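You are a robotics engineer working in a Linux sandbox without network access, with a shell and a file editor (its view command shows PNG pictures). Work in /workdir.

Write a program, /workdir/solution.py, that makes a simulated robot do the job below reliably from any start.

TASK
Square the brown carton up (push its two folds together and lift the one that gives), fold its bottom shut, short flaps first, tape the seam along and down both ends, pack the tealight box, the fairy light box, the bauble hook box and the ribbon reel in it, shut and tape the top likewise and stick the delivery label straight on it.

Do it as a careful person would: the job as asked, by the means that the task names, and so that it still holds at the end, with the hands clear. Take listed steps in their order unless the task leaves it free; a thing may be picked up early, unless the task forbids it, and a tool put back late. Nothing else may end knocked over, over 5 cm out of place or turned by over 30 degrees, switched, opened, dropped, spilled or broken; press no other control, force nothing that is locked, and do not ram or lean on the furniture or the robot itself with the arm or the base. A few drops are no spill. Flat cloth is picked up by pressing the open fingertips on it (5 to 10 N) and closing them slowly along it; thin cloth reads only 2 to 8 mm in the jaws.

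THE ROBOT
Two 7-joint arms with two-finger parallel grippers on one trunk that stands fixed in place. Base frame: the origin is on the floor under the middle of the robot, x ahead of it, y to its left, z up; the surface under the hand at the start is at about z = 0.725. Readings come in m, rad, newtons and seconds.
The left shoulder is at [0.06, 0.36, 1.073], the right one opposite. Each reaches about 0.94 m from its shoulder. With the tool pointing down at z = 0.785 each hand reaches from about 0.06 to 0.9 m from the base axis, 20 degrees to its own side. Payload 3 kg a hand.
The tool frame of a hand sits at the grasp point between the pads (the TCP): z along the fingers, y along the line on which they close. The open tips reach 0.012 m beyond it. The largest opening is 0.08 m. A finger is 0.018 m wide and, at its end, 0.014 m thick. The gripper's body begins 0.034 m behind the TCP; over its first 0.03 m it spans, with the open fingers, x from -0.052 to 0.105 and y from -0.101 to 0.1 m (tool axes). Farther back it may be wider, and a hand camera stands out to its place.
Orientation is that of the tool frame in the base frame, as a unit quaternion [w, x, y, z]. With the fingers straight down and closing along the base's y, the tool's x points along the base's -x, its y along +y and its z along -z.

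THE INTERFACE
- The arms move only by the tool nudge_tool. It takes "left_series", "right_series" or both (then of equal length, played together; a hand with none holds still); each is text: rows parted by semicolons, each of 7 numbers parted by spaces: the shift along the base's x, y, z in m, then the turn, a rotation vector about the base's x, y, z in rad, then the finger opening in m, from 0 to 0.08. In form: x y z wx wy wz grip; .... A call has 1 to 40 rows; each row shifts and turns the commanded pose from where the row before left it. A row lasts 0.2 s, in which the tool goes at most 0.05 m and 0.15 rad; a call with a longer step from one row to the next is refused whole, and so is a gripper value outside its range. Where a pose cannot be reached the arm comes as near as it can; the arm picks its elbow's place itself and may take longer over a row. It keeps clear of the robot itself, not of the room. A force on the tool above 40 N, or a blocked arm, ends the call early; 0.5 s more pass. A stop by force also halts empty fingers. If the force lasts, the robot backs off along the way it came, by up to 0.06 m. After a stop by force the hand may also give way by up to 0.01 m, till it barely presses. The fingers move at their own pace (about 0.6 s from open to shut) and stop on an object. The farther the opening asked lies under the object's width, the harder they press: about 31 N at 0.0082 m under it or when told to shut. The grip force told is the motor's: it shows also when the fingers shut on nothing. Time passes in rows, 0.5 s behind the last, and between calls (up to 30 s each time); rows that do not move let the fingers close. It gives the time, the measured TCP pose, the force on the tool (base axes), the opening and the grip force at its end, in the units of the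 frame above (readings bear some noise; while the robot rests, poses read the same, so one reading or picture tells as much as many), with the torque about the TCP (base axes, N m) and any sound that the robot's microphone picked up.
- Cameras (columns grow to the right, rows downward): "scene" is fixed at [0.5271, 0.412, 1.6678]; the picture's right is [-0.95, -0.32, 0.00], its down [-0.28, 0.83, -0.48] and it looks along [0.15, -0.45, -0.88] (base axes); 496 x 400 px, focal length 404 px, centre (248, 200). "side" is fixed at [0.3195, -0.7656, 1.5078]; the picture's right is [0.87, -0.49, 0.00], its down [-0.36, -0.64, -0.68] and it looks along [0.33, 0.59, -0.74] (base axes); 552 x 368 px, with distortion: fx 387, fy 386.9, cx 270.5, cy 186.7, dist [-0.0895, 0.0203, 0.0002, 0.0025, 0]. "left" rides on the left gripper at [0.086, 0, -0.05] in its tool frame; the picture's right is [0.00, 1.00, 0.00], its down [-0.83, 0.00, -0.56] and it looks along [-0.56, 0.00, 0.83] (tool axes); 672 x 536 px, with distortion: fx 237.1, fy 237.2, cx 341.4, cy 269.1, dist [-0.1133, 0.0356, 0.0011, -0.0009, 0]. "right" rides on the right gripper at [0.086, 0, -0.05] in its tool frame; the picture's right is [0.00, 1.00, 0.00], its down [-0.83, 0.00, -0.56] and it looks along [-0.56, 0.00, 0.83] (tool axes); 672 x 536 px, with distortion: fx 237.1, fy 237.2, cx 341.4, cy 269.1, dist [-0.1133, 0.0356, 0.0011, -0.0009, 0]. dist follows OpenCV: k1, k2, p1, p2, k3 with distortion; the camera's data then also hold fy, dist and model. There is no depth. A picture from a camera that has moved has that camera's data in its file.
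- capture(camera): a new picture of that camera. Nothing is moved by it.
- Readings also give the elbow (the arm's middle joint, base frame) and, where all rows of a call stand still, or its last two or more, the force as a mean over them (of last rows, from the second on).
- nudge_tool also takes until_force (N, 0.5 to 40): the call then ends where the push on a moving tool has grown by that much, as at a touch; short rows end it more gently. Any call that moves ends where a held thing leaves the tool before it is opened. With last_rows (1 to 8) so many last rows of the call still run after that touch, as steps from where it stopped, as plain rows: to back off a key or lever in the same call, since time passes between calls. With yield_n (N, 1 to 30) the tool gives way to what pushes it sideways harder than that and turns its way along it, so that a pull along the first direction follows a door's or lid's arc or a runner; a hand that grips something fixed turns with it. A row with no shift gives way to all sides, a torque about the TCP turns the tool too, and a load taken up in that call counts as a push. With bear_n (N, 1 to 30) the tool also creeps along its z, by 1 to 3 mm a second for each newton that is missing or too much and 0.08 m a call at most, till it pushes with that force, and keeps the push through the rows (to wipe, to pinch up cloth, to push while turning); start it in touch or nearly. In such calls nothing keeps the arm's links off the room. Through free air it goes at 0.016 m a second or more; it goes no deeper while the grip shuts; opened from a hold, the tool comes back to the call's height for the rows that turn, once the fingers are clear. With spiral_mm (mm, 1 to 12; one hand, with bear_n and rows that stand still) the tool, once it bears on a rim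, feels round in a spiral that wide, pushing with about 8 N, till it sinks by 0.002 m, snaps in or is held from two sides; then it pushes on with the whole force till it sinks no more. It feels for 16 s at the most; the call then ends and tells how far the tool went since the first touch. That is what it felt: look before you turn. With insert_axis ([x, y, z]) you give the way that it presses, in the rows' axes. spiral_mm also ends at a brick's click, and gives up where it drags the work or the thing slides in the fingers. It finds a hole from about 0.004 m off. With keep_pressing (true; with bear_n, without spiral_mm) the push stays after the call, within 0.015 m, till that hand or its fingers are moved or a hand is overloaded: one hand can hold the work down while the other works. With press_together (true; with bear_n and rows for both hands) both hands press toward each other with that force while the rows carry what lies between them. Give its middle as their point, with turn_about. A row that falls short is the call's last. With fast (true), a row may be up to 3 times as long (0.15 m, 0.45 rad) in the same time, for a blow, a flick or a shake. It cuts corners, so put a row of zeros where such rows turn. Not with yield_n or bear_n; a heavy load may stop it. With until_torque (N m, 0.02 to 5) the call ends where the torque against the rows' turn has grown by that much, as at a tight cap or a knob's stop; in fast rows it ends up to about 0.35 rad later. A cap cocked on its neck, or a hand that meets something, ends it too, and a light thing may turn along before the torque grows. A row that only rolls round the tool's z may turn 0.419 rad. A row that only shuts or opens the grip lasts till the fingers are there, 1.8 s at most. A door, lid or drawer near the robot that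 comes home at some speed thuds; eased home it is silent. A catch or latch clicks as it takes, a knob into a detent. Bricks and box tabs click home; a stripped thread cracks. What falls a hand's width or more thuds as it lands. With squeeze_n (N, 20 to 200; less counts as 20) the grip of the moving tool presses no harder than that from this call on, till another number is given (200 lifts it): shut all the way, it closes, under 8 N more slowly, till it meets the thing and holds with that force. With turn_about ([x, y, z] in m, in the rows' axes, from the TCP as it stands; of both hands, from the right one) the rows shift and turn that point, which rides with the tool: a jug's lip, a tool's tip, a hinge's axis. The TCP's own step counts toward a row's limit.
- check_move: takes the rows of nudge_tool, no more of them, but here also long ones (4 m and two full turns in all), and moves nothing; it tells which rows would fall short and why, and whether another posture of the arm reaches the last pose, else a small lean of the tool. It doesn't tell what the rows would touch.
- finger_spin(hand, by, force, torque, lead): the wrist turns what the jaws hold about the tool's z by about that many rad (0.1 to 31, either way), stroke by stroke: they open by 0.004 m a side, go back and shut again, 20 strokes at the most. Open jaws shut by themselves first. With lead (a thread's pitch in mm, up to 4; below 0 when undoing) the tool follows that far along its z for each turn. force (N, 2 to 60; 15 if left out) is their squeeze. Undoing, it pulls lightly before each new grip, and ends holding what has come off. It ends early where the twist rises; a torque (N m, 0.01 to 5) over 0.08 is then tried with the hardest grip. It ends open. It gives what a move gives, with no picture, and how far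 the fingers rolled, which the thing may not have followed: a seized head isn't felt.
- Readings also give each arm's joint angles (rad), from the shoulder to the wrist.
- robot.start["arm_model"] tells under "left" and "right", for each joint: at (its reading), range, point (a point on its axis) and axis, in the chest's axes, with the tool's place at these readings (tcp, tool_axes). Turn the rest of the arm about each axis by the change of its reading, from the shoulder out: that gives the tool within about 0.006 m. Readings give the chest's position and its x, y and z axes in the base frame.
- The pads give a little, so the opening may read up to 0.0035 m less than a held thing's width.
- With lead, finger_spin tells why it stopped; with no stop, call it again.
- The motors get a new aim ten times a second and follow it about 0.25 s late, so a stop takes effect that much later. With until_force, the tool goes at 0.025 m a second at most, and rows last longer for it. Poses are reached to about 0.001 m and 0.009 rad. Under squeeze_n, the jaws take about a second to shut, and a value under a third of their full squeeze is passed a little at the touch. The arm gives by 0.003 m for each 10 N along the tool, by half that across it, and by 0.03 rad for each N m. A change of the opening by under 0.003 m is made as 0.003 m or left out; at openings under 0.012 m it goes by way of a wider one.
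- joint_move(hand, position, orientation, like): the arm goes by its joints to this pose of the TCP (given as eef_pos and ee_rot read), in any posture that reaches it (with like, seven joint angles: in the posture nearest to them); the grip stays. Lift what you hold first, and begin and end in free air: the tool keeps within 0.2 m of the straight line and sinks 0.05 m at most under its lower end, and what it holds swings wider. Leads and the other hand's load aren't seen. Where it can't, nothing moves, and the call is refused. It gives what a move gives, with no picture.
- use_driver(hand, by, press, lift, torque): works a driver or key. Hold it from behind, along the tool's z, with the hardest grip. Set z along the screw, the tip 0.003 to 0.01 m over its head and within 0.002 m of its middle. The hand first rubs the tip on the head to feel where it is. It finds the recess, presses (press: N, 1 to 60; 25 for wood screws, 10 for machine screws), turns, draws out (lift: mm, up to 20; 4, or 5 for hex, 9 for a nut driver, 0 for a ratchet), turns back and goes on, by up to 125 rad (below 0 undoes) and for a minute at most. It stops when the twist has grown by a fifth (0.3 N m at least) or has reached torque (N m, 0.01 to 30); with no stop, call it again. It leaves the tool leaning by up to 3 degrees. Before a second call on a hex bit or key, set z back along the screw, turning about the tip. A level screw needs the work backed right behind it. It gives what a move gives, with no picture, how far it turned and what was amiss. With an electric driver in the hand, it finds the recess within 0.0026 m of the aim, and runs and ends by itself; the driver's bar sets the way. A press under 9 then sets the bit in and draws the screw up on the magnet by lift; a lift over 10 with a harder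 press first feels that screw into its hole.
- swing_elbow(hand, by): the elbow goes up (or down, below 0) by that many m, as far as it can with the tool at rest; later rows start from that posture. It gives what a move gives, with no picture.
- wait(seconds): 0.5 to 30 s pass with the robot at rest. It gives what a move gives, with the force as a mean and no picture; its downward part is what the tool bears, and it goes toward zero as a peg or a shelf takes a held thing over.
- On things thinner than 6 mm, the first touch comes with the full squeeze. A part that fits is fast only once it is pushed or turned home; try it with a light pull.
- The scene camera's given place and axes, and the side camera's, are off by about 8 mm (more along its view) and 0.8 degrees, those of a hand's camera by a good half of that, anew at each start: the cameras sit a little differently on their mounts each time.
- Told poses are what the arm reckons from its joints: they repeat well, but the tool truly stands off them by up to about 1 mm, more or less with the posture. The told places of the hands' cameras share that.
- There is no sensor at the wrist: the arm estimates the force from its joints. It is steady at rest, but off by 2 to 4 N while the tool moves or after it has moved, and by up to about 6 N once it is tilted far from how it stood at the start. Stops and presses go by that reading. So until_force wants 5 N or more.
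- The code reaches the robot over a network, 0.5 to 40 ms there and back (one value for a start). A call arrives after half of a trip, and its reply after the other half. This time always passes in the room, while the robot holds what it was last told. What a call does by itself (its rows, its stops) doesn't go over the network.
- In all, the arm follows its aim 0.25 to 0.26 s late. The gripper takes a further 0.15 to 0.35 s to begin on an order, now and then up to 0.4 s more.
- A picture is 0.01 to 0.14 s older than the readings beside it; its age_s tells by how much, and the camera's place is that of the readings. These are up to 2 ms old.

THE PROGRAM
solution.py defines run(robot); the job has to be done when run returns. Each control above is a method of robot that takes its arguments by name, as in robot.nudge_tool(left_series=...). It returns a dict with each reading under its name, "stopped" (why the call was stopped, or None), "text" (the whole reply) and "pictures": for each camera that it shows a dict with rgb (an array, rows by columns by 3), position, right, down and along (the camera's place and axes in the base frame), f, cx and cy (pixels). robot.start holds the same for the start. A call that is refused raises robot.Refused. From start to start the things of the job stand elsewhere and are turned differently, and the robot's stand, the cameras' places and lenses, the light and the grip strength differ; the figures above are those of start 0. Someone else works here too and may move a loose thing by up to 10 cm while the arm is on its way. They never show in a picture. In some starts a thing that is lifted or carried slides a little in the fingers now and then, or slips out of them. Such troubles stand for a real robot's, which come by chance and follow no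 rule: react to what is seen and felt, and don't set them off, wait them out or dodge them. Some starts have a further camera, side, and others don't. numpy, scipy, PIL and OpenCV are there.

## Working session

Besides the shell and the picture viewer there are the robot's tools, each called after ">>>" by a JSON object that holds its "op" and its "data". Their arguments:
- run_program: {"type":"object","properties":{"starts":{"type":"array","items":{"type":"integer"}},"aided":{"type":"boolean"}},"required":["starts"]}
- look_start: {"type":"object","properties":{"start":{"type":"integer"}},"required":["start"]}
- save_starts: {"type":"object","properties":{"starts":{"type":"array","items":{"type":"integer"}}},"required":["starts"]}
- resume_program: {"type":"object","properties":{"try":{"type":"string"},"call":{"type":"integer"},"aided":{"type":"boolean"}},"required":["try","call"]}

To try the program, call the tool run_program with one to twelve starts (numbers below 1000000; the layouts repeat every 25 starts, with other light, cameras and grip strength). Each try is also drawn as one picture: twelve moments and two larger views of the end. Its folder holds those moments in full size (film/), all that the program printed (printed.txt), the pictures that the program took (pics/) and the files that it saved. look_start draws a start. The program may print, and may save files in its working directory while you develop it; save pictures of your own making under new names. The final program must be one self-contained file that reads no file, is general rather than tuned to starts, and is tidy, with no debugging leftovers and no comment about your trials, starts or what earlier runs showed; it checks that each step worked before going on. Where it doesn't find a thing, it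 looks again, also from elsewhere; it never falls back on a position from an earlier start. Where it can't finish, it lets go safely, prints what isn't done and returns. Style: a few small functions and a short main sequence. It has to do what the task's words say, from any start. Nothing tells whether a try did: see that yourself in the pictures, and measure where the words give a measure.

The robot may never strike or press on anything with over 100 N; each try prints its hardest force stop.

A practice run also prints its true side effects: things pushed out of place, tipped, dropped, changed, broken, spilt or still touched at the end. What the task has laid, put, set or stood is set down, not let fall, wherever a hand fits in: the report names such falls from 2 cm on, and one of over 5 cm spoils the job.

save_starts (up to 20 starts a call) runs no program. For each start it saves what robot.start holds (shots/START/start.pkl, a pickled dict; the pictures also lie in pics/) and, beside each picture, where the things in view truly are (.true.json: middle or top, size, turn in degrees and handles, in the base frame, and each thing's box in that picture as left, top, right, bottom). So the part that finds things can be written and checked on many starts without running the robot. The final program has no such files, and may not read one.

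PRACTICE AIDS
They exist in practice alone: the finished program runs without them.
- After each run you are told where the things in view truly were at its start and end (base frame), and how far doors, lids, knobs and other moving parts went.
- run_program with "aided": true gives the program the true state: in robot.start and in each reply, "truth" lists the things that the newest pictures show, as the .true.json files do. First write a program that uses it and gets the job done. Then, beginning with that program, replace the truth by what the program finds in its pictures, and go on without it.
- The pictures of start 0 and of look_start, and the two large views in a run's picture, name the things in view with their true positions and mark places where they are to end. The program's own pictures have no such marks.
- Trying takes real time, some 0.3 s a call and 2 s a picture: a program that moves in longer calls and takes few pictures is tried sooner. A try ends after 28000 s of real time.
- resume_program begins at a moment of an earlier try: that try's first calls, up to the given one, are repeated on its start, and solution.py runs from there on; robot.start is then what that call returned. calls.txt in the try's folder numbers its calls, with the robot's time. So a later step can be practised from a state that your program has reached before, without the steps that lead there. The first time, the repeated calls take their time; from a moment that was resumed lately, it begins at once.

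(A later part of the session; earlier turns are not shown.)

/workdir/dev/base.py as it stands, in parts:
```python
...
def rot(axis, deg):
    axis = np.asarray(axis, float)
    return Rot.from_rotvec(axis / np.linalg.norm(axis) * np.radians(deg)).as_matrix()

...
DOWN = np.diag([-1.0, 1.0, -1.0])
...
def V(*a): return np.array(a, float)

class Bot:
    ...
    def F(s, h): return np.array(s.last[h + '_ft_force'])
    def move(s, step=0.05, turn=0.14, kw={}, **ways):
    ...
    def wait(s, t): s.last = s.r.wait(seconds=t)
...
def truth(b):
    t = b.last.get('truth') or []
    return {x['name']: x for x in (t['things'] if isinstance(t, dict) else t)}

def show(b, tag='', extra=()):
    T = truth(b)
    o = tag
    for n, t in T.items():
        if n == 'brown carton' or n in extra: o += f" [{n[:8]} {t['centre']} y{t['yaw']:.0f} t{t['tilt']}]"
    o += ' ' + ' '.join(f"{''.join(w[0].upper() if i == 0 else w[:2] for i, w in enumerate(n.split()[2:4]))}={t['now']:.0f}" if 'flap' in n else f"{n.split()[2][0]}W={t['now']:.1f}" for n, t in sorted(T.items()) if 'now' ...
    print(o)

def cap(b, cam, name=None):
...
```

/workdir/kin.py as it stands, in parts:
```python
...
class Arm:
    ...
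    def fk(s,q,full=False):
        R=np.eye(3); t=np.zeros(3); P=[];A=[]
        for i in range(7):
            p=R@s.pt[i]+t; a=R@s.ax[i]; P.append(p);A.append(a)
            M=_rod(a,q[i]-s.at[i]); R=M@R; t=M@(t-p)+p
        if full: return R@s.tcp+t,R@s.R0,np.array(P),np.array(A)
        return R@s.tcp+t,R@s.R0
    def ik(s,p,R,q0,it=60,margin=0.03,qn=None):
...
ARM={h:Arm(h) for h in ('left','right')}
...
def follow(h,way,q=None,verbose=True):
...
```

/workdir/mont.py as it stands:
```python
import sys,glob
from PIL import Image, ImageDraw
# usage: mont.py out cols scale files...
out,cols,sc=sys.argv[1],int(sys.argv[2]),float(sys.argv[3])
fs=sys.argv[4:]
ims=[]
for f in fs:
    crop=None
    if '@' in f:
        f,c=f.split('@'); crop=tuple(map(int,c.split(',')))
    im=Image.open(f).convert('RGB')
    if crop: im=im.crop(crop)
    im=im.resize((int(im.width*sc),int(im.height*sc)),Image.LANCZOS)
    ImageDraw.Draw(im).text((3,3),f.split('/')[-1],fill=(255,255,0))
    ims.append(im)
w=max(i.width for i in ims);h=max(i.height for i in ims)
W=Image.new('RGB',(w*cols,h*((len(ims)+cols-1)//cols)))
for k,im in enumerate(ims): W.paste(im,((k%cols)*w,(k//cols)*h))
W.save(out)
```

```bash
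cd /workdir
cat > dev/e1.py <<'EOF'
def run(robot):
    b = Bot(robot)
    cap(b, 'right'); cap(b, 'side')
    zt = 0.725
    def W():
        T = truth(b)
        for n in ('left', 'right', 'back'):
            t = T.get(f'brown carton {n} wall')
            if t: return (round(180 - t['now'], 1) if n == 'back' else t['now']), T.get('brown carton', {}).get('tilt')
    x = 0.659; y0 = 0.044
    e = V(0.009, 0, 0.012)
    def pose(th, phi=0, tl=15, tr=15, dy=0.0, lift=0.0, sq=0.002):
        p, s, t = np.radians([phi, th - phi, th])
        hb = V(x, y0 - 0.22 + dy, zt + 0.0035 + lift)
        fl = hb + 0.22 * V(0, np.cos(p), np.sin(p)); fr = hb + 0.15 * V(0, -np.cos(s), np.sin(s))
        RL = rot(X, -tl) @ rot(Z, 90) @ DOWN; RR = rot(X, tr) @ rot(Z, -90) @ DOWN
        fl[2] += 0.0016 * max(0, np.cos(t))
        fr += V(0, -0.001 * np.sin(t), -0.0025 * max(0, np.cos(t)))
        d = (fr - fl) / np.linalg.norm(fr - fl)
        return (fl + sq * d - RL @ e, RL, 0.05), (fr - sq * d - RR @ e, RR, 0.05)
    def play(P, tag, step=0.01, turn=0.05):
        b.move(step, turn, left=[p[0] for p in P], right=[p[1] for p in P])
        print(tag, W(), b.F('left').round(1), b.F('right').round(1))
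    l, r = pose(2, sq=-0.01)
    b.move(left=[(l[0] + 0.06 * Z, l[1], 0.05), l], right=[(r[0] + 0.06 * Z, r[1], 0.05), r])
    for t, sq in ((2, 0.006), (6, 0.006), (6, 0.012), (10, 0.009), (15, 0.005)): play([pose(t, sq=sq)], t, 0.003)
    K = np.array([(15, 0, 15, 15, 0, 0, .005), (35, 0, 15, 15, 0, .008, .002), (55, 0, 37, 15, -.02, .008, .002), (85, 14, 55, 21, -.04, .008, .002), (110, 25, 73, 25, -.04, .008, .002), (135, 43, 80, 32, -.04, .008, .002),
         (115, 62, 45, 48, 0.0, .008, .002), (100, 74, 25, 58, 0.03, .003, .002), (90, 78, 15, 58, 0.04, .0005, .002), (80, 72, 15, 54, 0.04, .0005, .002)])
    for k0, k1 in zip(K, K[1:]): play([pose(*(k0 + (k1 - k0) * s)) for s in np.linspace(0, 1, 6)[1:]], k1[0])
    b.move(0.01, left=[(b.cmd['left'][0] + V(0, 0.02, 0.03),)], right=[(b.cmd['right'][0] + V(0, -0.03, 0.01),)])
    b.move(left=[(b.cmd['left'][0] + V(0, 0.06, 0.03),)], right=[(b.cmd['right'][0] + V(0, -0.03, 0.12),)])
    cap(b, 'side', 's0'); show(b)
    T = truth(b); c = (np.array(T['brown carton']['centre']) + T['brown carton back wall']['centre']) / 2; print(c)
    def hold(C, a, half, g=0.06):
        return [(C + s * (half + 0.012) * Y, rot(Y, a) @ rot(X, -s * 90) @ rot(Z, s * 90) @ DOWN, g) for s in (1, -1)]
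    C = V(c[0], c[1], 0.865)
    play([hold(C + 0.05 * Z, -90, 0.13), hold(C, -90, 0.10)], 'near', 0.04, 0.14)
    play([hold(C, -90, 0.0785 - 0.003)], 'grip', 0.005)
    cap(b, 'side', 's1')
    C2 = V(0.72, c[1], 0.93)
    play([hold(C + 0.06 * Z, -90, 0.0755)] + [hold(C2, a, 0.0755) for a in (-60, -30, 0)], 'roll', 0.02, 0.1)
    C2[2] = zt + 0.1255
    play([hold(C2, 0, 0.0755)], 'down'); cap(b, 'side', 's2')
    play([hold(C2, 0, 0.10)], 'free', 0.005)
    play([hold(C2 + 0.02 * Z, 0, 0.16), [(C2 + V(0, s * 0.2, 0.2), rot(Z, s * 90) @ DOWN, 0.06) for s in (1, -1)]], 'up', 0.04, 0.14)
    cap(b, 'side', 's3'); show(b)
EOF
cat dev/base.py dev/e1.py > solution.py
```

```text
(no output)
```

>>> {"op": "resume_program", "data": {"try": "009_start18", "call": 4, "aided": true}}

```text
start 18: the program ran to its end; ended at 60 s after 29 calls; force stops 0; side effects: none; picture: runs/022_start18/film.png
truly, at the start (base frame, m): brown carton middle [0.701, -0.12, 0.727], turned -90.0 degrees; tealight box middle [0.569, 0.19, 0.743], turned 88.0 degrees; brown carton inside top [0.656, -0.12, 0.803], turned -90.0 degrees; fairy light box middle [0.695, 0.219, 0.745], turned -19.0 degrees; bauble hook box middle [0.781, 0.293, 0.737], turned -85.0 degrees; ribbon reel middle [0.818, 0.058, 0.74], turned 21.0 degrees; delivery label middle [0.801, -0.645, 0.8], turned -90.0 degrees; brown carton back bottom flap middle [0.612, -0.27, 0.736], turned to 0.0 degrees (shut 90.0, open 0.0); brown carton front bottom flap middle [0.612, -0.12, 0.727], turned to 0.0 degrees (shut 90.0, open 0.0); brown carton left bottom flap middle [0.616, -0.085, 0.733], turned to 0.0 degrees (shut 90.0, open 0.0); brown carton back wall middle [0.701, -0.27, 0.736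], turned to 178.0 degrees (shut 90.0, open 0.0); brown carton left wall middle [0.701, -0.085, 0.733], turned to 2.0 degrees (shut 90.0, open 0.0); brown carton back top flap middle [0.79, -0.27, 0.736], turned to 0.0 degrees (shut 90.0, open 0.0); brown carton front top flap middle [0.79, -0.12, 0.727], turned to 0.0 degrees (shut 90.0, open 0.0); brown carton left top flap middle [0.786, -0.085, 0.733], turned to 0.0 degrees (shut 90.0, open 0.0)
truly, at the end (base frame, m): brown carton middle [0.693, -0.101, 0.851], turned 180.0 degrees; tealight box middle [0.569, 0.19, 0.743], turned 88.0 degrees; brown carton inside top [0.693, -0.177, 0.896], turned 180.0 degrees; fairy light box middle [0.695, 0.219, 0.745], turned -19.0 degrees; bauble hook box middle [0.781, 0.293, 0.737], turned -85.0 degrees; ribbon reel middle [0.818, 0.058, 0.74], turned 21.0 degrees; delivery label middle [0.801, -0.645, 0.8], turned -90.0 degrees; brown carton front bottom flap middle [0.693, -0.101, 0.94], turned to 0.0 degrees (shut 90.0, open 0.0); brown carton back bottom flap middle [0.691, -0.254, 0.94], turned to 0.0 degrees (shut 90.0, open 0.0); brown carton back wall middle [0.691, -0.254, 0.851], turned to 90.8 degrees (shut 90.0, open 0.0); brown carton left bottom flap middle [0.804, -0.178, 0.936], turned to 0.0 degrees (shut 90.0, open 0.0); brown carton right bottom flap middle [0.58, -0.177, 0.936], turned to 0.1 degrees (shut 90.0, open 0.0); brown carton left wall middle [0.804, -0.178, 0.851], turned to 89.2 degrees (shut 90.0, open 0.0); brown carton front top flap middle [0.693, -0.101, 0.763], turned to 0.4 degrees (shut 90.0, open 0.0); brown carton right wall middle [0.58, -0.177, 0.851], turned to 89.2 degrees (shut 90.0, open 0.0); brown carton back top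 flap middle [0.691, -0.254, 0.763], turned to 0.0 degrees (shut 90.0, open 0.0)
truly, parts that move: brown carton back bottom flap turns from 90 (shut) to 0 (open) degrees: 0 at the start, 0 to 0 on the way, 0 at the end; brown carton front bottom flap turns from 90 (shut) to 0 (open) degrees: 0 at the start, 0 to 0 on the way, 0 at the end; brown carton left bottom flap turns from 90 (shut) to 0 (open) degrees: 0 at the start, 0 to 0 on the way, 0 at the end; brown carton back wall turns from 90 (shut) to 0 (open) degrees: 178 at the start, 45 to 178 on the way, 90.8 at the end; brown carton left wall turns from 90 (shut) to 0 (open) degrees: 2 at the start, 2 to 135 on the way, 89.2 at the end; brown carton back top flap turns from 90 (shut) to 0 (open) degrees: 0 at the start, 0 to 0 on the way, 0 at the end; brown carton front top flap turns from 90 (shut) to 0 (open) degrees: 0 at the start, 0 to 0.4 on the way, 0.4 at the end; brown carton left top flap turns from 90 (shut) to 0 (open) degrees: 0 at the start, 0 to 0 on the way, 0 at the end
2 (2.0, 0) [-0.3 12.6  0.3] [ 0.4 -9.5  0.2]
6 (2.1, 1) [ 0.3 12.3  0. ] [  0.  -11.6  -0.4]
6 (5.9, 0) [ 0.9 22.8  0.5] [  0.5 -19.4   0.2]
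10 (9.8, 0) [ 1.8 15.7 -0.3] [  0.6 -15.6  -0.1]
15 (13.2, 0) [ 0.6  9.  -1.1] [ 0.5 -9.6  0.4]
35.0 (33.5, 1) [ 0.4  4.6 -3.6] [-0.6 -4.5  1.1]
55.0 (57.2, 1) [ 1.   2.2 -2. ] [ 0.2 -2.5 -0.4]
85.0 (85.8, 14) [ 2.1  2.9 -2.5] [-0.1 -2.5 -0.2]
110.0 (111.1, 25) [ 0.8  0.  -2.7] [ 0.2 -1.7 -0.4]
135.0 (135.0, 42) [ 1.7  5.3 -0.8] [ 0.5 -6.  -1.1]
115.0 (117.3, 62) [0.2 0.9 0. ] [-1.1 -0.8 -1. ]
100.0 (75.4, 75) [-0.6  2.9  3.1] [-0.9  0.3 -0.1]
90.0 (77.4, 77) [0.1 2.2 2.3] [-0.2 -2.6  0.4]
80.0 (71.6, 72) [ 1.8 -0.8 -1.3] [ 0.   0.1 -0.3]
 [brown ca [0.656, -0.101, 0.832] y-90 t71] Bbo=0 Bto=0 bW=108.6 Fto=0 Lbo=0 Lto=0 lW=71.4 Rbo=0
[ 0.656  -0.1775  0.833 ]
near (72.6, 73) [ 4.  -0.1 -0.9] [-0.3 -0.2 -0.9]
grip (86.4, 86) [3.  6.4 1.6] [ -2.  -11.6   5.5]
roll (89.3, 90) [ 3.6  4.6 -1. ] [-1.3 -5.5 -2.5]
down (89.3, 90) [3.  5.9 2. ] [-2.  -6.5 -0.4]
free (89.2, 90) [ 3.6  0.4 -0.9] [-1.8  0.6 -1. ]
up (89.2, 90) [ 0.8  0.5 -2.2] [-0.1 -0.3  0.2]
 [brown ca [0.693, -0.101, 0.851] y180 t90] Bbo=0 Bto=0 bW=90.8 Fbo=0 Fto=0 Lbo=0 lW=89.2 Rbo=0 rW=89.2
```

```bash
cd /workdir && r=$(ls -d runs/* | tail -1) && python3 mont.py v/a.png 2 1.2 $r/s0.png $r/s1.png $r/s2.png $r/s3.png
```

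```text
(no output)
```

View /workdir/v/a.png

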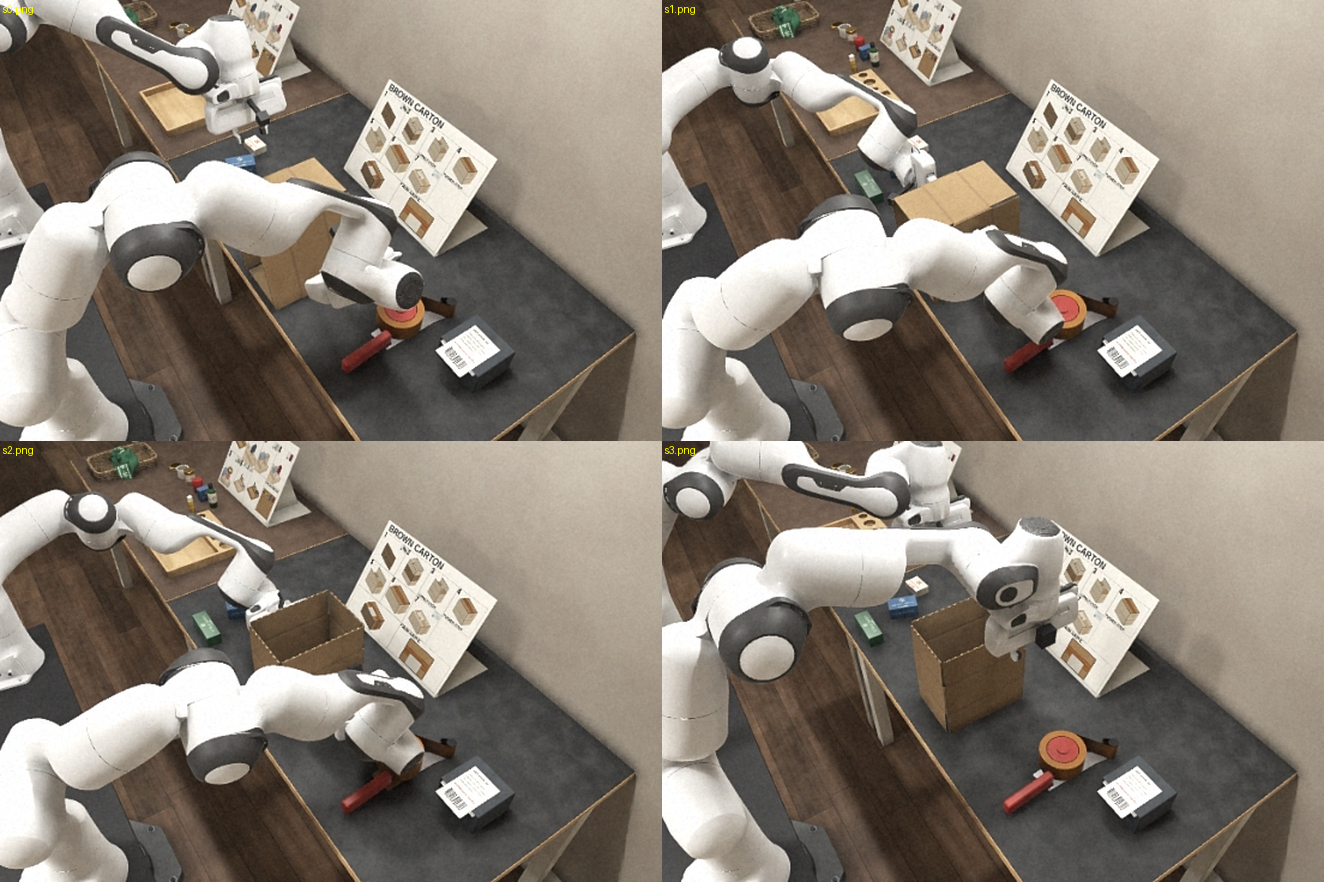

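```bash
cd /workdir && cp dev/e1.py dev/e_square.py
cat > dev/e1.py <<'EOF'
def run(robot):
    b = Bot(robot)
    cap(b, 'side'); cap(b, 'scene')
    T = truth(b)
    for n, t in T.items():
        if 'pivot' in t: print(n, t['pivot'], t['axis'])
    cx, cy = 0.692, -0.1775
    def A(n='back bottom flap'): return truth(b)['brown carton ' + n]['now'], truth(b).get('brown carton', {}).get('centre')
    RL = rot(X, -90) @ rot(Z, 90) @ DOWN
    b.move(left=[(V(cx, cy + 0.15, 0.9), RL), (V(cx, cy + 0.0785 + 0.013, 0.87),)])
    RR = rot(X, 10) @ rot(Z, 90) @ DOWN
    hinge = V(cx, cy - 0.075, 0.9025)
    def at(a, r=0.055):
        a = np.radians(a); p = hinge + r * V(0, np.sin(a), np.cos(a)) + 0.004 * V(0, -np.cos(a), np.sin(a))
        return (p - RR @ V(-0.009, 0, 0.012), RR, 0.0)
    b.move(right=[(at(-20)[0] + 0.08 * Z, RR, 0.0), at(-20)])
    for top in (30, 60, 90, 110):
        b.move(0.01, right=[at(a) for a in range(0, top + 1, 10)]); a1 = A(); f = b.F('right').round(1)
        b.move(0.01, right=[at(a) for a in range(top, -11, -10)]); a2 = A(); b.wait(5)
        print(top, a1, f, '->', a2, A())
    cap(b, 'side', 's3'); show(b)
EOF
cat dev/base.py dev/e1.py > solution.py
```

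```text
(no output)
```

>>> {"op": "resume_program", "data": {"try": "022_start18", "call": 29, "aided": true}}

```text
start 18: the program ran to its end; ended at 101 s after 17 calls; force stops 4, the hardest at 54 N; side effects: order carton is still touched; order carton left bottom is still touched; order carton back bottom is still touched; picture: runs/023_start18/film.png
truly, at the start (base frame, m): brown carton middle [0.701, -0.12, 0.727], turned -90.0 degrees; tealight box middle [0.569, 0.19, 0.743], turned 88.0 degrees; brown carton inside top [0.656, -0.12, 0.803], turned -90.0 degrees; fairy light box middle [0.695, 0.219, 0.745], turned -19.0 degrees; bauble hook box middle [0.781, 0.293, 0.737], turned -85.0 degrees; ribbon reel middle [0.818, 0.058, 0.74], turned 21.0 degrees; delivery label middle [0.801, -0.645, 0.8], turned -90.0 degrees; brown carton back bottom flap middle [0.612, -0.27, 0.736], turned to 0.0 degrees (shut 90.0, open 0.0); brown carton front bottom flap middle [0.612, -0.12, 0.727], turned to 0.0 degrees (shut 90.0, open 0.0); brown carton left bottom flap middle [0.616, -0.085, 0.733], turned to 0.0 degrees (shut 90.0, open 0.0); brown carton back wall middle [0.701, -0.27, 0.736], turned to 178.0 degrees (shut 90.0, open 0.0); brown carton left wall middle [0.701, -0.085, 0.733], turned to 2.0 degrees (shut 90.0, open 0.0); brown carton back top flap middle [0.79, -0.27, 0.736], turned to 0.0 degrees (shut 90.0, open 0.0); brown carton front top flap middle [0.79, -0.12, 0.727], turned to 0.0 degrees (shut 90.0, open 0.0); brown carton left top flap middle [0.786, -0.085, 0.733], turned to 0.0 degrees (shut 90.0, open 0.0)
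truly, at the end (base frame, m): brown carton middle [0.667, -0.093, 0.851], turned -177.0 degrees; tealight box middle [0.569, 0.19, 0.743], turned 88.0 degrees; brown carton inside top [0.67, -0.17, 0.896], turned -177.0 degrees; fairy light box middle [0.695, 0.219, 0.745], turned -19.0 degrees; bauble hook box middle [0.781, 0.293, 0.737], turned -85.0 degrees; ribbon reel middle [0.818, 0.058, 0.74], turned 21.0 degrees; delivery label middle [0.801, -0.645, 0.8], turned -90.0 degrees; brown carton left bottom flap middle [0.728, -0.147, 0.936], turned to 1.7 degrees (shut 90.0, open 0.0); brown carton left wall middle [0.729, -0.148, 0.851], turned to 46.1 degrees (shut 90.0, open 0.0); brown carton front bottom flap middle [0.667, -0.092, 0.94], turned to -1.2 degrees (shut 90.0, open 0.0); brown carton front top flap middle [0.667, -0.094, 0.763], turned to 0.8 degrees (shut 90.0, open 0.0); brown carton left top flap middle [0.729, -0.148, 0.767], turned to -1.4 degrees (shut 90.0, open 0.0); brown carton back bottom flap middle [0.568, -0.208, 0.94], turned to 1.7 degrees (shut 90.0, open 0.0); brown carton back wall middle [0.568, -0.209, 0.851], turned to 133.9 degrees (shut 90.0, open 0.0); brown carton right bottom flap middle [0.505, -0.154, 0.936], turned to -1.4 degrees (shut 90.0, open 0.0); brown carton right wall middle [0.506, -0.155, 0.851], turned to 46.1 degrees (shut 90.0, open 0.0)
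truly, parts that move: brown carton back bottom flap turns from 90 (shut) to 0 (open) degrees: 0 at the start, 0 to 4 on the way, 1.7 at the end; brown carton front bottom flap turns from 90 (shut) to 0 (open) degrees: 0 at the start, -1.2 to 0 on the way, -1.2 at the end; brown carton left bottom flap turns from 90 (shut) to 0 (open) degrees: 0 at the start, 0 to 2 on the way, 1.7 at the end; brown carton back wall turns from 90 (shut) to 0 (open) degrees: 178 at the start, 45 to 178 on the way, 133.9 at the end; brown carton left wall turns from 90 (shut) to 0 (open) degrees: 2 at the start, 2 to 135 on the way, 46.1 at the end; brown carton back top flap turns from 90 (shut) to 0 (open) degrees: 0 at the start, 0 to 1.1 on the way, 1.1 at the end; brown carton front top flap turns from 90 (shut) to 0 (open) degrees: 0 at the start, -0.8 to 1.5 on the way, 0.8 at the end; brown carton left top flap turns from 90 (shut) to 0 (open) degrees: 0 at the start, -1.4 to 0 on the way, -1.4 at the end
brown carton back wall [0.582, -0.253, 0.851] [0.0, 0.0, 1.0]
brown carton back bottom flap [0.692, -0.255, 0.902] [-1.0, 0.0, 0.0]
brown carton front bottom flap [0.693, -0.101, 0.902] [1.0, 0.0, 0.0]
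brown carton front top flap [0.693, -0.101, 0.801] [-1.0, 0.0, 0.0]
brown carton back top flap [0.692, -0.255, 0.801] [1.0, 0.0, 0.0]
brown carton left wall [0.802, -0.253, 0.851] [0.0, 0.0, 1.0]
brown carton left bottom flap [0.804, -0.178, 0.898] [-0.01, -1.0, 0.0]
brown carton left top flap [0.804, -0.178, 0.805] [0.01, 1.0, 0.0]
brown carton right wall [0.583, -0.103, 0.851] [0.0, 0.0, 1.0]
30 (2.3, [0.688, -0.106, 0.851]) [ 0.3 -0.6  0. ] -> (1.4, [0.688, -0.118, 0.851]) (1.4, [0.688, -0.118, 0.851])
60 (4.0, [0.686, -0.103, 0.851]) [-1.7 -3.2  3.7] -> (1.5, [0.673, -0.107, 0.851]) (1.5, [0.673, -0.107, 0.851])
   stopped: stopped in row 10 (right hand): the force on the tool passed its limit at 47 N (the readings are from after th
   stopped: stopped in row 4 (right hand): the force on the tool passed its limit at 43 N (the readings are from after the
90 (1.4, [0.675, -0.101, 0.851]) [-1.  -2.9  4.3] -> (1.2, [0.677, -0.101, 0.851]) (1.2, [0.677, -0.101, 0.851])
   stopped: stopped in row 17 (right hand): the force on the tool passed its limit at 50 N (the readings are from after th
   stopped: stopped in row 4 (right hand): the force on the tool passed its limit at 54 N (the readings are from after the
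110 (1.6, [0.666, -0.094, 0.851]) [-0.6 -1.9  4.1] -> (1.8, [0.667, -0.093, 0.851]) (1.7, [0.667, -0.093, 0.851])
 [brown ca [0.667, -0.093, 0.851] y-177 t90] Bbo=2 bW=133.9 Fbo=-1 Fto=1 Lbo=2 Lto=-1 lW=46.1 Rbo=-1 rW=46.1
```

```bash
cd /workdir && ls runs/023_start18/film; python3 mont.py v/a.png 4 0.7 runs/023_start18/film/*.png 2>&1 | tail -1
```

```text
00_0s.png
01_12s.png
02_17s.png
03_27s.png
04_33s.png
05_46s.png
06_53s.png
07_62s.png
08_71s.png
09_90s.png
10_96s.png
11_101s.png
```

View /workdir/runs/023_start18/film.png

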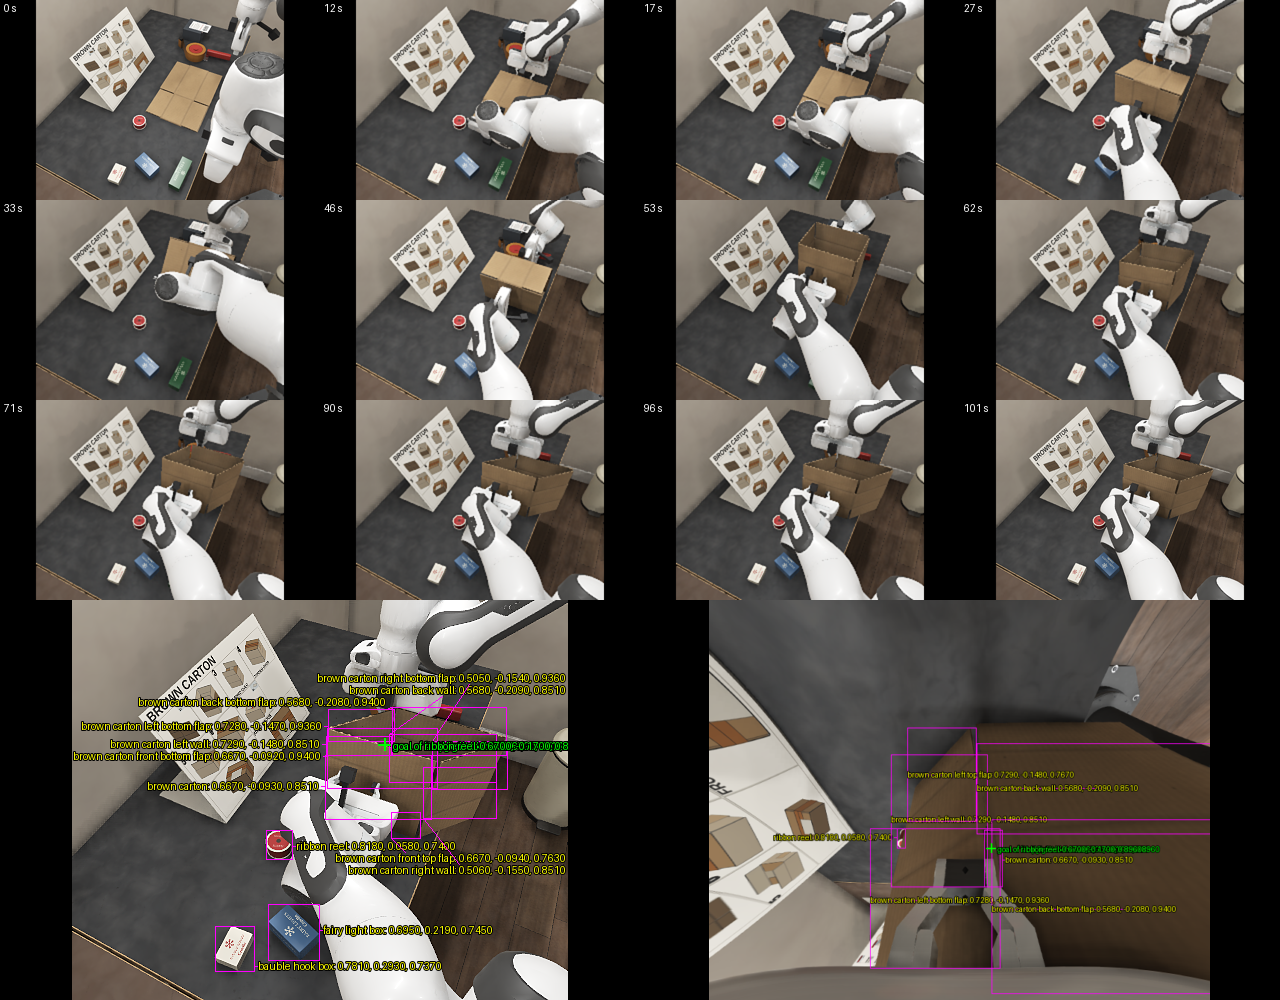

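```bash
cd /workdir
cat > dev/e1.py <<'EOF'
def run(robot):
    b = Bot(robot)
    cap(b, 'side'); cap(b, 'scene')
    cx, cy = 0.692, -0.1775
    def A(): 
        T = truth(b); return [T['brown carton ' + n]['now'] for n in ('right bottom flap', 'left bottom flap', 'left wall')], T.get('brown carton', {}).get('centre')
    def at(s, a, r=0.06):
        R = rot(Y, s * 20) @ (DOWN if s < 0 else rot(Z, 0) @ DOWN)
        a = np.radians(a); p = V(cx + s * 0.11, cy, 0.898) + r * V(-s * np.sin(a), 0, np.cos(a)) + 0.004 * V(s * np.cos(a), 0, np.sin(a))
        return (p - R @ V(0.009 * s, 0, 0.012), R, 0.0)
    up = lambda w, d: (w[0] + d, w[1], w[2])
    b.move(left=[(V(0.8, 0.05, 1.08), at(1, 0)[1]), up(at(1, -15), 0.08 * Z), at(1, -15)], right=[(V(0.56, -0.3, 1.08), at(-1, 0)[1]), up(at(-1, -15), 0.08 * Z), at(-1, -15)])
    cap(b, 'side', 's0')
    for top in (20, 40, 55):
        b.move(0.01, right=[at(-1, a) for a in range(0, top + 1, 5)], left=[at(1, a) for a in range(0, top + 1, 5)]); a1 = A(); f = b.F('right').round(1), b.F('left').round(1)
        cap(b, 'side', 's1')
        b.move(0.01, right=[at(-1, a) for a in range(top, -11, -10)], left=[at(1, a) for a in range(top, -11, -10)]); a2 = A(); b.wait(5)
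        print(top, a1, f, '->', a2, A(), b.F('right').round(1), b.F('left').round(1))
    cap(b, 'side', 's3'); show(b)
EOF
cat dev/base.py dev/e1.py > solution.py
```

```text
(no output)
```

>>> {"op": "resume_program", "data": {"try": "022_start18", "call": 29, "aided": true}}

```text
start 18: the program ran to its end; ended at 81 s after 17 calls; force stops 0; side effects: none; picture: runs/024_start18/film.png
truly, at the start (base frame, m): brown carton middle [0.701, -0.12, 0.727], turned -90.0 degrees; tealight box middle [0.569, 0.19, 0.743], turned 88.0 degrees; brown carton inside top [0.656, -0.12, 0.803], turned -90.0 degrees; fairy light box middle [0.695, 0.219, 0.745], turned -19.0 degrees; bauble hook box middle [0.781, 0.293, 0.737], turned -85.0 degrees; ribbon reel middle [0.818, 0.058, 0.74], turned 21.0 degrees; delivery label middle [0.801, -0.645, 0.8], turned -90.0 degrees; brown carton back bottom flap middle [0.612, -0.27, 0.736], turned to 0.0 degrees (shut 90.0, open 0.0); brown carton front bottom flap middle [0.612, -0.12, 0.727], turned to 0.0 degrees (shut 90.0, open 0.0); brown carton left bottom flap middle [0.616, -0.085, 0.733], turned to 0.0 degrees (shut 90.0, open 0.0); brown carton back wall middle [0.701, -0.27, 0.736], turned to 178.0 degrees (shut 90.0, open 0.0); brown carton left wall middle [0.701, -0.085, 0.733], turned to 2.0 degrees (shut 90.0, open 0.0); brown carton back top flap middle [0.79, -0.27, 0.736], turned to 0.0 degrees (shut 90.0, open 0.0); brown carton front top flap middle [0.79, -0.12, 0.727], turned to 0.0 degrees (shut 90.0, open 0.0); brown carton left top flap middle [0.786, -0.085, 0.733], turned to 0.0 degrees (shut 90.0, open 0.0)
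truly, at the end (base frame, m): brown carton middle [0.721, -0.082, 0.851], turned 174.0 degrees; tealight box middle [0.569, 0.19, 0.743], turned 88.0 degrees; brown carton inside top [0.713, -0.159, 0.896], turned 174.0 degrees; fairy light box middle [0.695, 0.219, 0.745], turned -19.0 degrees; bauble hook box middle [0.781, 0.293, 0.737], turned -85.0 degrees; ribbon reel middle [0.818, 0.058, 0.74], turned 21.0 degrees; delivery label middle [0.801, -0.645, 0.8], turned -90.0 degrees; brown carton back bottom flap middle [0.672, -0.228, 0.94], turned to 0.1 degrees (shut 90.0, open 0.0); brown carton front bottom flap middle [0.721, -0.082, 0.94], turned to 0.0 degrees (shut 90.0, open 0.0); brown carton back wall middle [0.672, -0.228, 0.851], turned to 103.0 degrees (shut 90.0, open 0.0); brown carton right bottom flap middle [0.585, -0.144, 0.936], turned to 0.1 degrees (shut 90.0, open 0.0); brown carton left bottom flap middle [0.808, -0.167, 0.936], turned to -0.0 degrees (shut 90.0, open 0.0); brown carton right wall middle [0.585, -0.144, 0.851], turned to 77.0 degrees (shut 90.0, open 0.0); brown carton left wall middle [0.808, -0.167, 0.851], turned to 77.0 degrees (shut 90.0, open 0.0); brown carton front top flap middle [0.721, -0.083, 0.763], turned to 1.0 degrees (shut 90.0, open 0.0); brown carton back top flap middle [0.672, -0.228, 0.763], turned to 0.0 degrees (shut 90.0, open 0.0)
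truly, parts that move: brown carton back bottom flap turns from 90 (shut) to 0 (open) degrees: 0 at the start, 0 to 0.1 on the way, 0.1 at the end; brown carton front bottom flap turns from 90 (shut) to 0 (open) degrees: 0 at the start, 0 to 0 on the way, 0 at the end; brown carton left bottom flap turns from 90 (shut) to 0 (open) degrees: 0 at the start, 0 to 0 on the way, -0 at the end; brown carton back wall turns from 90 (shut) to 0 (open) degrees: 178 at the start, 90.7 to 178 on the way, 103 at the end; brown carton left wall turns from 90 (shut) to 0 (open) degrees: 2 at the start, 2 to 89.3 on the way, 77 at the end; brown carton back top flap turns from 90 (shut) to 0 (open) degrees: 0 at the start, 0 to 0 on the way, 0 at the end; brown carton front top flap turns from 90 (shut) to 0 (open) degrees: 0 at the start, 0 to 1 on the way, 1 at the end; brown carton left top flap turns from 90 (shut) to 0 (open) degrees: 0 at the start, 0 to 0 on the way, 0 at the end
    left hand out of reach, approached as far as the arm can: row 7 (row 7: the arm is stretched; short by 0.012 m and 0.07 rad)
    left hand out of reach, approached as far as the arm can: row 1 (row 1: the arm is stretched; short by 0.009 m and 0.07 rad)
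    left hand out of reach, approached as far as the arm can: row 1 (row 1: the arm is stretched; short by 0.009 m and 0.07 rad)
20 ([0.1, -0.0, 77.0], [0.719, -0.089, 0.851]) (array([-0.4,  0.5,  0.6]), array([2.3, 0.5, 0.6])) -> ([0.1, -0.0, 77.0], [0.719, -0.089, 0.851]) ([0.1, -0.0, 77.0], [0.719, -0.089, 0.851]) [0.4 0.1 0.1] [ 1.9 -1.  -1.7]
    left hand out of reach, approached as far as the arm can: row 1 (row 1: the arm is stretched; short by 0.009 m and 0.07 rad)
    left hand out of reach, approached as far as the arm can: row 1 (row 1: the arm is stretched; short by 0.009 m and 0.07 rad)
40 ([0.1, -0.0, 77.0], [0.719, -0.089, 0.851]) (array([0.5, 0.6, 0.5]), array([ 1.9, -0.3, -1.3])) -> ([0.1, -0.0, 77.0], [0.719, -0.088, 0.851]) ([0.1, -0.0, 77.0], [0.719, -0.088, 0.851]) [0.4 0.3 0.3] [1.7 0.5 0.1]
    left hand out of reach, approached as far as the arm can: row 1 (row 1: the arm is stretched; short by 0.009 m and 0.07 rad)
    left hand out of reach, approached as far as the arm can: row 1 (row 1: the arm is stretched; short by 0.009 m and 0.07 rad)
55 ([0.1, -0.0, 77.0], [0.72, -0.085, 0.851]) (array([-0.1,  0.4,  0.9]), array([ 1.6, -0.3,  0. ])) -> ([0.1, -0.0, 77.0], [0.721, -0.082, 0.851]) ([0.1, -0.0, 77.0], [0.721, -0.082, 0.851]) [ 0.8 -0.5 -0.4] [ 1.5 -1.3 -1.1]
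 [brown ca [0.721, -0.082, 0.851] y174 t90] Bbo=0 Bto=0 bW=103.0 Fbo=0 Fto=1 Lbo=-0 lW=77.0 Rbo=0 Rto=0 rW=77.0
```

```bash
cd /workdir && cat > fake.py <<'EOF'
"""dry run: python3 fake.py runs/NNN  -> plays solution.py kinematically from that run's last state (state.json) or start 0"""
import sys, json, numpy as np, importlib.util
from kin import *
class Any(dict):
    def __missing__(s,k): return {'centre':[0.69,-0.18,0.85],'now':0.0,'yaw':0,'tilt':0}
class Fake:
    Refused=Exception
    def __init__(s,st):
        s.q={h:np.array(st[h]) for h in ARM}; s.cmd={h:ARM[h].fk(s.q[h]) for h in ARM}; s.g={h:0.06 for h in ARM}; s.n=0; s.start=s.read()
    def read(s):
        o={'stopped':None,'text':'','truth':[], 'time':0}
        for h in ARM:
            p,R=s.cmd[h]; x,y,z,w=Rot.from_matrix(R).as_quat()
            o.update({h+'_eef_pos':list(p),h+'_ee_rot':[w,x,y,z],h+'_ft_force':[0,0,0],h+'_moment':[0,0,0],h+'_width':s.g[h],h+'_finger_force':0,h+'_joint angles':list(s.q[h])})
        return o
    def nudge_tool(s,**k):
        s.n+=1
        for h in ARM:
            if h+'_series' not in k: continue
            w=0;m=9
            for r in k[h+'_series'].split(';'):
                v=np.array(r.split(),float); p,R=s.cmd[h]; p=p+v[:3]; R=Rot.from_rotvec(v[3:6]).as_matrix()@R; s.cmd[h]=(p,R); s.g[h]=v[6]
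                s.q[h],e=ARM[h].ik(p,R,s.q[h]); 
                if e>w: w,at=e,p
            if w>0.001: print(f'!! call {s.n} {h} short {w:.3f} at',at.round(3),s.q[h].round(2))
        return s.read()
    def wait(s,**k): return s.read()
    def capture(s,camera): return {'pictures':{camera:{'rgb':np.zeros((4,4,3),np.uint8)}},'truth':[]}
if __name__=='__main__':
    import os; os.makedirs('/tmp/fk',exist_ok=True)
    sp=importlib.util.spec_from_file_location('sol','/workdir/solution.py'); m=importlib.util.module_from_spec(sp); sp.loader.exec_module(m)
    os.chdir('/tmp/fk'); m.truth=lambda b:Any(); m.print=lambda *a,**k:None
    f=Fake({h:ARM[h].at for h in ARM})
    if len(sys.argv)>1:
        P=eval(sys.argv[1])
        for h,(p,yaw) in zip(('left','right'),P):
            R=rot(Z,yaw)@DOWN; f.q[h],_=follow(h,[(p,R)],verbose=False); f.cmd[h]=(np.array(p,float),R)
        f.start=f.read()
    m.run(f); print('dry run done',f.n,'calls')
EOF
cat > dev/e1.py <<'EOF'
def run(robot):
    b = Bot(robot)
    cap(b, 'side'); cap(b, 'scene')
    cx, cy = 0.692, -0.1775
    def A(): 
        T = truth(b); return [T['brown carton ' + n]['now'] for n in ('right bottom flap', 'left bottom flap', 'left wall')], T.get('brown carton', {}).get('centre')
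    def at(s, a, r=0.06):
        R = rot(Y, 0 if s > 0 else -35) @ (DOWN if s < 0 else rot(Z, 180) @ DOWN)
        a = np.radians(a); p = V(cx + s * 0.11, cy, 0.898) + r * V(-s * np.sin(a), 0, np.cos(a)) + 0.004 * V(s * np.cos(a), 0, np.sin(a))
        return (p - R @ V(-0.009, 0, 0.012), R, 0.0)
    up = lambda w, d: (w[0] + d, w[1], w[2])
    b.move(left=[(V(0.52, 0.0, 1.08), at(-1, 0)[1]), up(at(-1, -15), 0.08 * Z), at(-1, -15)], right=[(V(0.75, -0.35, 1.08), rot(Z, 45) @ DOWN), up(at(1, -15), 0.08 * Z), at(1, -15)])
    cap(b, 'side', 's0')
    for top in (20, 40, 55):
        b.move(0.01, left=[at(-1, a) for a in range(0, top + 1, 5)], right=[at(1, a) for a in range(0, top + 1, 5)]); a1 = A(); f = b.F('right').round(1), b.F('left').round(1)
        cap(b, 'side', 's1')
        b.move(0.01, left=[at(-1, a) for a in range(top, -11, -10)], right=[at(1, a) for a in range(top, -11, -10)]); a2 = A(); b.wait(5)
        print(top, a1, f, '->', a2, A(), b.F('right').round(1), b.F('left').round(1))
    cap(b, 'side', 's3'); show(b)
EOF
cat dev/base.py dev/e1.py > solution.py; python3 fake.py "[((.72,.02,1.05),90),((.72,-.38,1.05),-90)]"
```

```text
!! call 1 right short 0.007 at [ 0.83  -0.177  1.047] [ 0.23  1.34  0.05  0.16 -0.05  1.64 -2.91]
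!! call 2 right short 0.027 at [ 0.794 -0.177  0.968] [ 0.16  1.41  1.56  0.13 -1.53  1.78 -2.84]
!! call 3 right short 0.027 at [ 0.794 -0.177  0.968] [ 0.15  1.43  1.58  0.13 -1.56  1.72 -2.85]
!! call 4 right short 0.042 at [ 0.776 -0.177  0.959] [ 0.17  1.42  1.59  0.13 -1.56  1.8  -2.84]
!! call 5 right short 0.042 at [ 0.776 -0.177  0.959] [ 0.15  1.43  1.58  0.13 -1.56  1.72 -2.85]
!! call 6 right short 0.052 at [ 0.764 -0.177  0.948] [ 0.17  1.44  1.59  0.13 -1.56  1.81 -2.83]
!! call 7 right short 0.052 at [ 0.764 -0.177  0.948] [ 0.15  1.42  1.58  0.13 -1.56  1.73 -2.85]
dry run done 7 calls
```

```bash
cd /workdir && cat > dev/e1.py <<'EOF'
def run(robot):
    b = Bot(robot)
    cap(b, 'side'); cap(b, 'scene')
    cx, cy = 0.692, -0.1775
    def hold(C, half, g=0.06): return [(C + s * (half + 0.012) * Y, rot(X, -s * 90) @ rot(Z, s * 90) @ DOWN, g) for s in (1, -1)]
    def play(P, step=0.04, turn=0.14): b.move(step, turn, left=[p[0] for p in P], right=[p[1] for p in P])
    C = V(cx, cy, 0.8505); C2 = V(0.635, -0.15, 0.8505)
    play([hold(C + 0.05 * Z, 0.15), hold(C, 0.09)]); play([hold(C, 0.0755)], 0.005)
    play([hold(C + 0.01 * Z, 0.0755), hold(C2 + 0.01 * Z, 0.0755), hold(C2, 0.0755)], 0.01); play([hold(C2, 0.09)], 0.005)
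    cx, cy = C2[:2]
    def A(): 
        T = truth(b); return [T['brown carton ' + n]['now'] for n in ('right bottom flap', 'left bottom flap', 'left wall')], T.get('brown carton', {}).get('centre')
    def at(s, a, r=0.06):
        R = rot(Y, 0 if s > 0 else -25) @ (DOWN if s < 0 else rot(Z, 180) @ DOWN)
        a = np.radians(a); p = V(cx + s * 0.11, cy, 0.898) + r * V(-s * np.sin(a), 0, np.cos(a)) + 0.004 * V(s * np.cos(a), 0, np.sin(a))
        return (p - R @ V(-0.009, 0, 0.012), R, 0.0)
    up = lambda w, d: (w[0] + d, w[1], w[2])
    play([hold(C2 + 0.02 * Z, 0.16), [(C2 + V(0, s * 0.22, 0.22), rot(Z, 45) @ DOWN, 0.0) for s in (1, -1)]])
    b.move(left=[(V(0.48, 0.0, 1.08), at(-1, 0)[1]), up(at(-1, -15), 0.08 * Z), at(-1, -15)], right=[(V(0.72, -0.33, 1.08), at(1, 0)[1]), up(at(1, -15), 0.08 * Z), at(1, -15)])
    cap(b, 'side', 's0')
    for top in (20, 40, 55):
        b.move(0.01, left=[at(-1, a) for a in range(0, top + 1, 5)], right=[at(1, a) for a in range(0, top + 1, 5)]); a1 = A(); f = b.F('right').round(1), b.F('left').round(1)
        cap(b, 'side', 's1')
        b.move(0.01, left=[at(-1, a) for a in range(top, -11, -10)], right=[at(1, a) for a in range(top, -11, -10)]); a2 = A(); b.wait(5)
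        print(top, a1, f, '->', a2, A(), b.F('right').round(1), b.F('left').round(1))
    cap(b, 'side', 's3'); show(b)
EOF
cat dev/base.py dev/e1.py > solution.py; python3 fake.py "[((.72,.02,1.05),90),((.72,-.38,1.05),-90)]"
```

```text
dry run done 12 calls
```

>>> {"op": "resume_program", "data": {"try": "022_start18", "call": 29, "aided": true}}

```text
start 18: the program ran to its end; ended at 105 s after 22 calls; force stops 0; side effects: none; picture: runs/025_start18/film.png
truly, at the start (base frame, m): brown carton middle [0.701, -0.12, 0.727], turned -90.0 degrees; tealight box middle [0.569, 0.19, 0.743], turned 88.0 degrees; brown carton inside top [0.656, -0.12, 0.803], turned -90.0 degrees; fairy light box middle [0.695, 0.219, 0.745], turned -19.0 degrees; bauble hook box middle [0.781, 0.293, 0.737], turned -85.0 degrees; ribbon reel middle [0.818, 0.058, 0.74], turned 21.0 degrees; delivery label middle [0.801, -0.645, 0.8], turned -90.0 degrees; brown carton back bottom flap middle [0.612, -0.27, 0.736], turned to 0.0 degrees (shut 90.0, open 0.0); brown carton front bottom flap middle [0.612, -0.12, 0.727], turned to 0.0 degrees (shut 90.0, open 0.0); brown carton left bottom flap middle [0.616, -0.085, 0.733], turned to 0.0 degrees (shut 90.0, open 0.0); brown carton back wall middle [0.701, -0.27, 0.736], turned to 178.0 degrees (shut 90.0, open 0.0); brown carton left wall middle [0.701, -0.085, 0.733], turned to 2.0 degrees (shut 90.0, open 0.0); brown carton back top flap middle [0.79, -0.27, 0.736], turned to 0.0 degrees (shut 90.0, open 0.0); brown carton front top flap middle [0.79, -0.12, 0.727], turned to 0.0 degrees (shut 90.0, open 0.0); brown carton left top flap middle [0.786, -0.085, 0.733], turned to 0.0 degrees (shut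 90.0, open 0.0)
truly, at the end (base frame, m): brown carton middle [0.64, -0.072, 0.851], turned -179.0 degrees; tealight box middle [0.569, 0.19, 0.743], turned 88.0 degrees; fairy light box middle [0.695, 0.219, 0.745], turned -19.0 degrees; bauble hook box middle [0.781, 0.293, 0.737], turned -85.0 degrees; ribbon reel middle [0.818, 0.058, 0.74], turned 21.0 degrees; delivery label middle [0.801, -0.645, 0.8], turned -90.0 degrees; brown carton left bottom flap middle [0.734, -0.148, 0.933], turned to 25.6 degrees (shut 90.0, open 0.0); brown carton right bottom flap middle [0.54, -0.15, 0.934], turned to 20.2 degrees (shut 90.0, open 0.0); brown carton right wall middle [0.527, -0.15, 0.851], turned to 88.5 degrees (shut 90.0, open 0.0); brown carton left wall middle [0.751, -0.148, 0.851], turned to 88.5 degrees (shut 90.0, open 0.0); brown carton front bottom flap middle [0.64, -0.072, 0.94], turned to 0.0 degrees (shut 90.0, open 0.0); brown carton back bottom flap middle [0.638, -0.225, 0.94], turned to 0.5 degrees (shut 90.0, open 0.0); brown carton back wall middle [0.638, -0.226, 0.851], turned to 91.5 degrees (shut 90.0, open 0.0); brown carton right top flap middle [0.527, -0.15, 0.767], turned to 0.1 degrees (shut 90.0, open 0.0); brown carton left top flap middle [0.751, -0.148, 0.767], turned to 0.0 degrees (shut 90.0, open 0.0); brown carton front top flap middle [0.64, -0.073, 0.763], turned to 1.6 degrees (shut 90.0, open 0.0)
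truly, parts that move: brown carton back bottom flap turns from 90 (shut) to 0 (open) degrees: 0 at the start, 0 to 0.5 on the way, 0.5 at the end; brown carton front bottom flap turns from 90 (shut) to 0 (open) degrees: 0 at the start, 0 to 0 on the way, 0 at the end; brown carton left bottom flap turns from 90 (shut) to 0 (open) degrees: 0 at the start, 0 to 55.2 on the way, 25.6 at the end; brown carton back wall turns from 90 (shut) to 0 (open) degrees: 178 at the start, 90.7 to 178 on the way, 91.5 at the end; brown carton left wall turns from 90 (shut) to 0 (open) degrees: 2 at the start, 2 to 89.3 on the way, 88.5 at the end; brown carton back top flap turns from 90 (shut) to 0 (open) degrees: 0 at the start, 0 to 0 on the way, -0 at the end; brown carton front top flap turns from 90 (shut) to 0 (open) degrees: 0 at the start, 0 to 1.6 on the way, 1.6 at the end; brown carton left top flap turns from 90 (shut) to 0 (open) degrees: 0 at the start, 0 to 0 on the way, 0 at the end
20 ([18.4, 18.2, 88.5], [0.636, -0.073, 0.851]) (array([ 4.8, -1.9,  2.1]), array([-4.1,  0.9,  1.2])) -> ([5.5, 5.3, 88.5], [0.636, -0.073, 0.851]) ([5.5, 5.3, 88.5], [0.636, -0.073, 0.851]) [ 0.3 -0.7  0.4] [1.6 1.2 0.4]
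40 ([38.9, 37.4, 88.5], [0.636, -0.072, 0.851]) (array([ 3.5, -0.9,  3.4]), array([-2. , -0.3,  0.5])) -> ([16.8, 15.9, 88.5], [0.636, -0.072, 0.851]) ([16.8, 15.9, 88.5], [0.636, -0.072, 0.851]) [-0.3  0.1  0. ] [-0.6  1.5 -1.2]
55 ([43.8, 55.2, 88.4], [0.639, -0.073, 0.851]) (array([ 4.9, -0.2,  1.1]), array([-11.2,   3.4,  11.9])) -> ([20.2, 25.6, 88.5], [0.64, -0.072, 0.851]) ([20.2, 25.6, 88.5], [0.64, -0.072, 0.851]) [-0.1 -0.6  0.1] [-0.4  1.4 -1. ]
 [brown ca [0.64, -0.072, 0.851] y-179 t90] Bbo=0 Bto=-0 bW=91.5 Fbo=0 Fto=2 Lbo=26 lW=88.5 Rbo=20 Rto=0 rW=88.5
```

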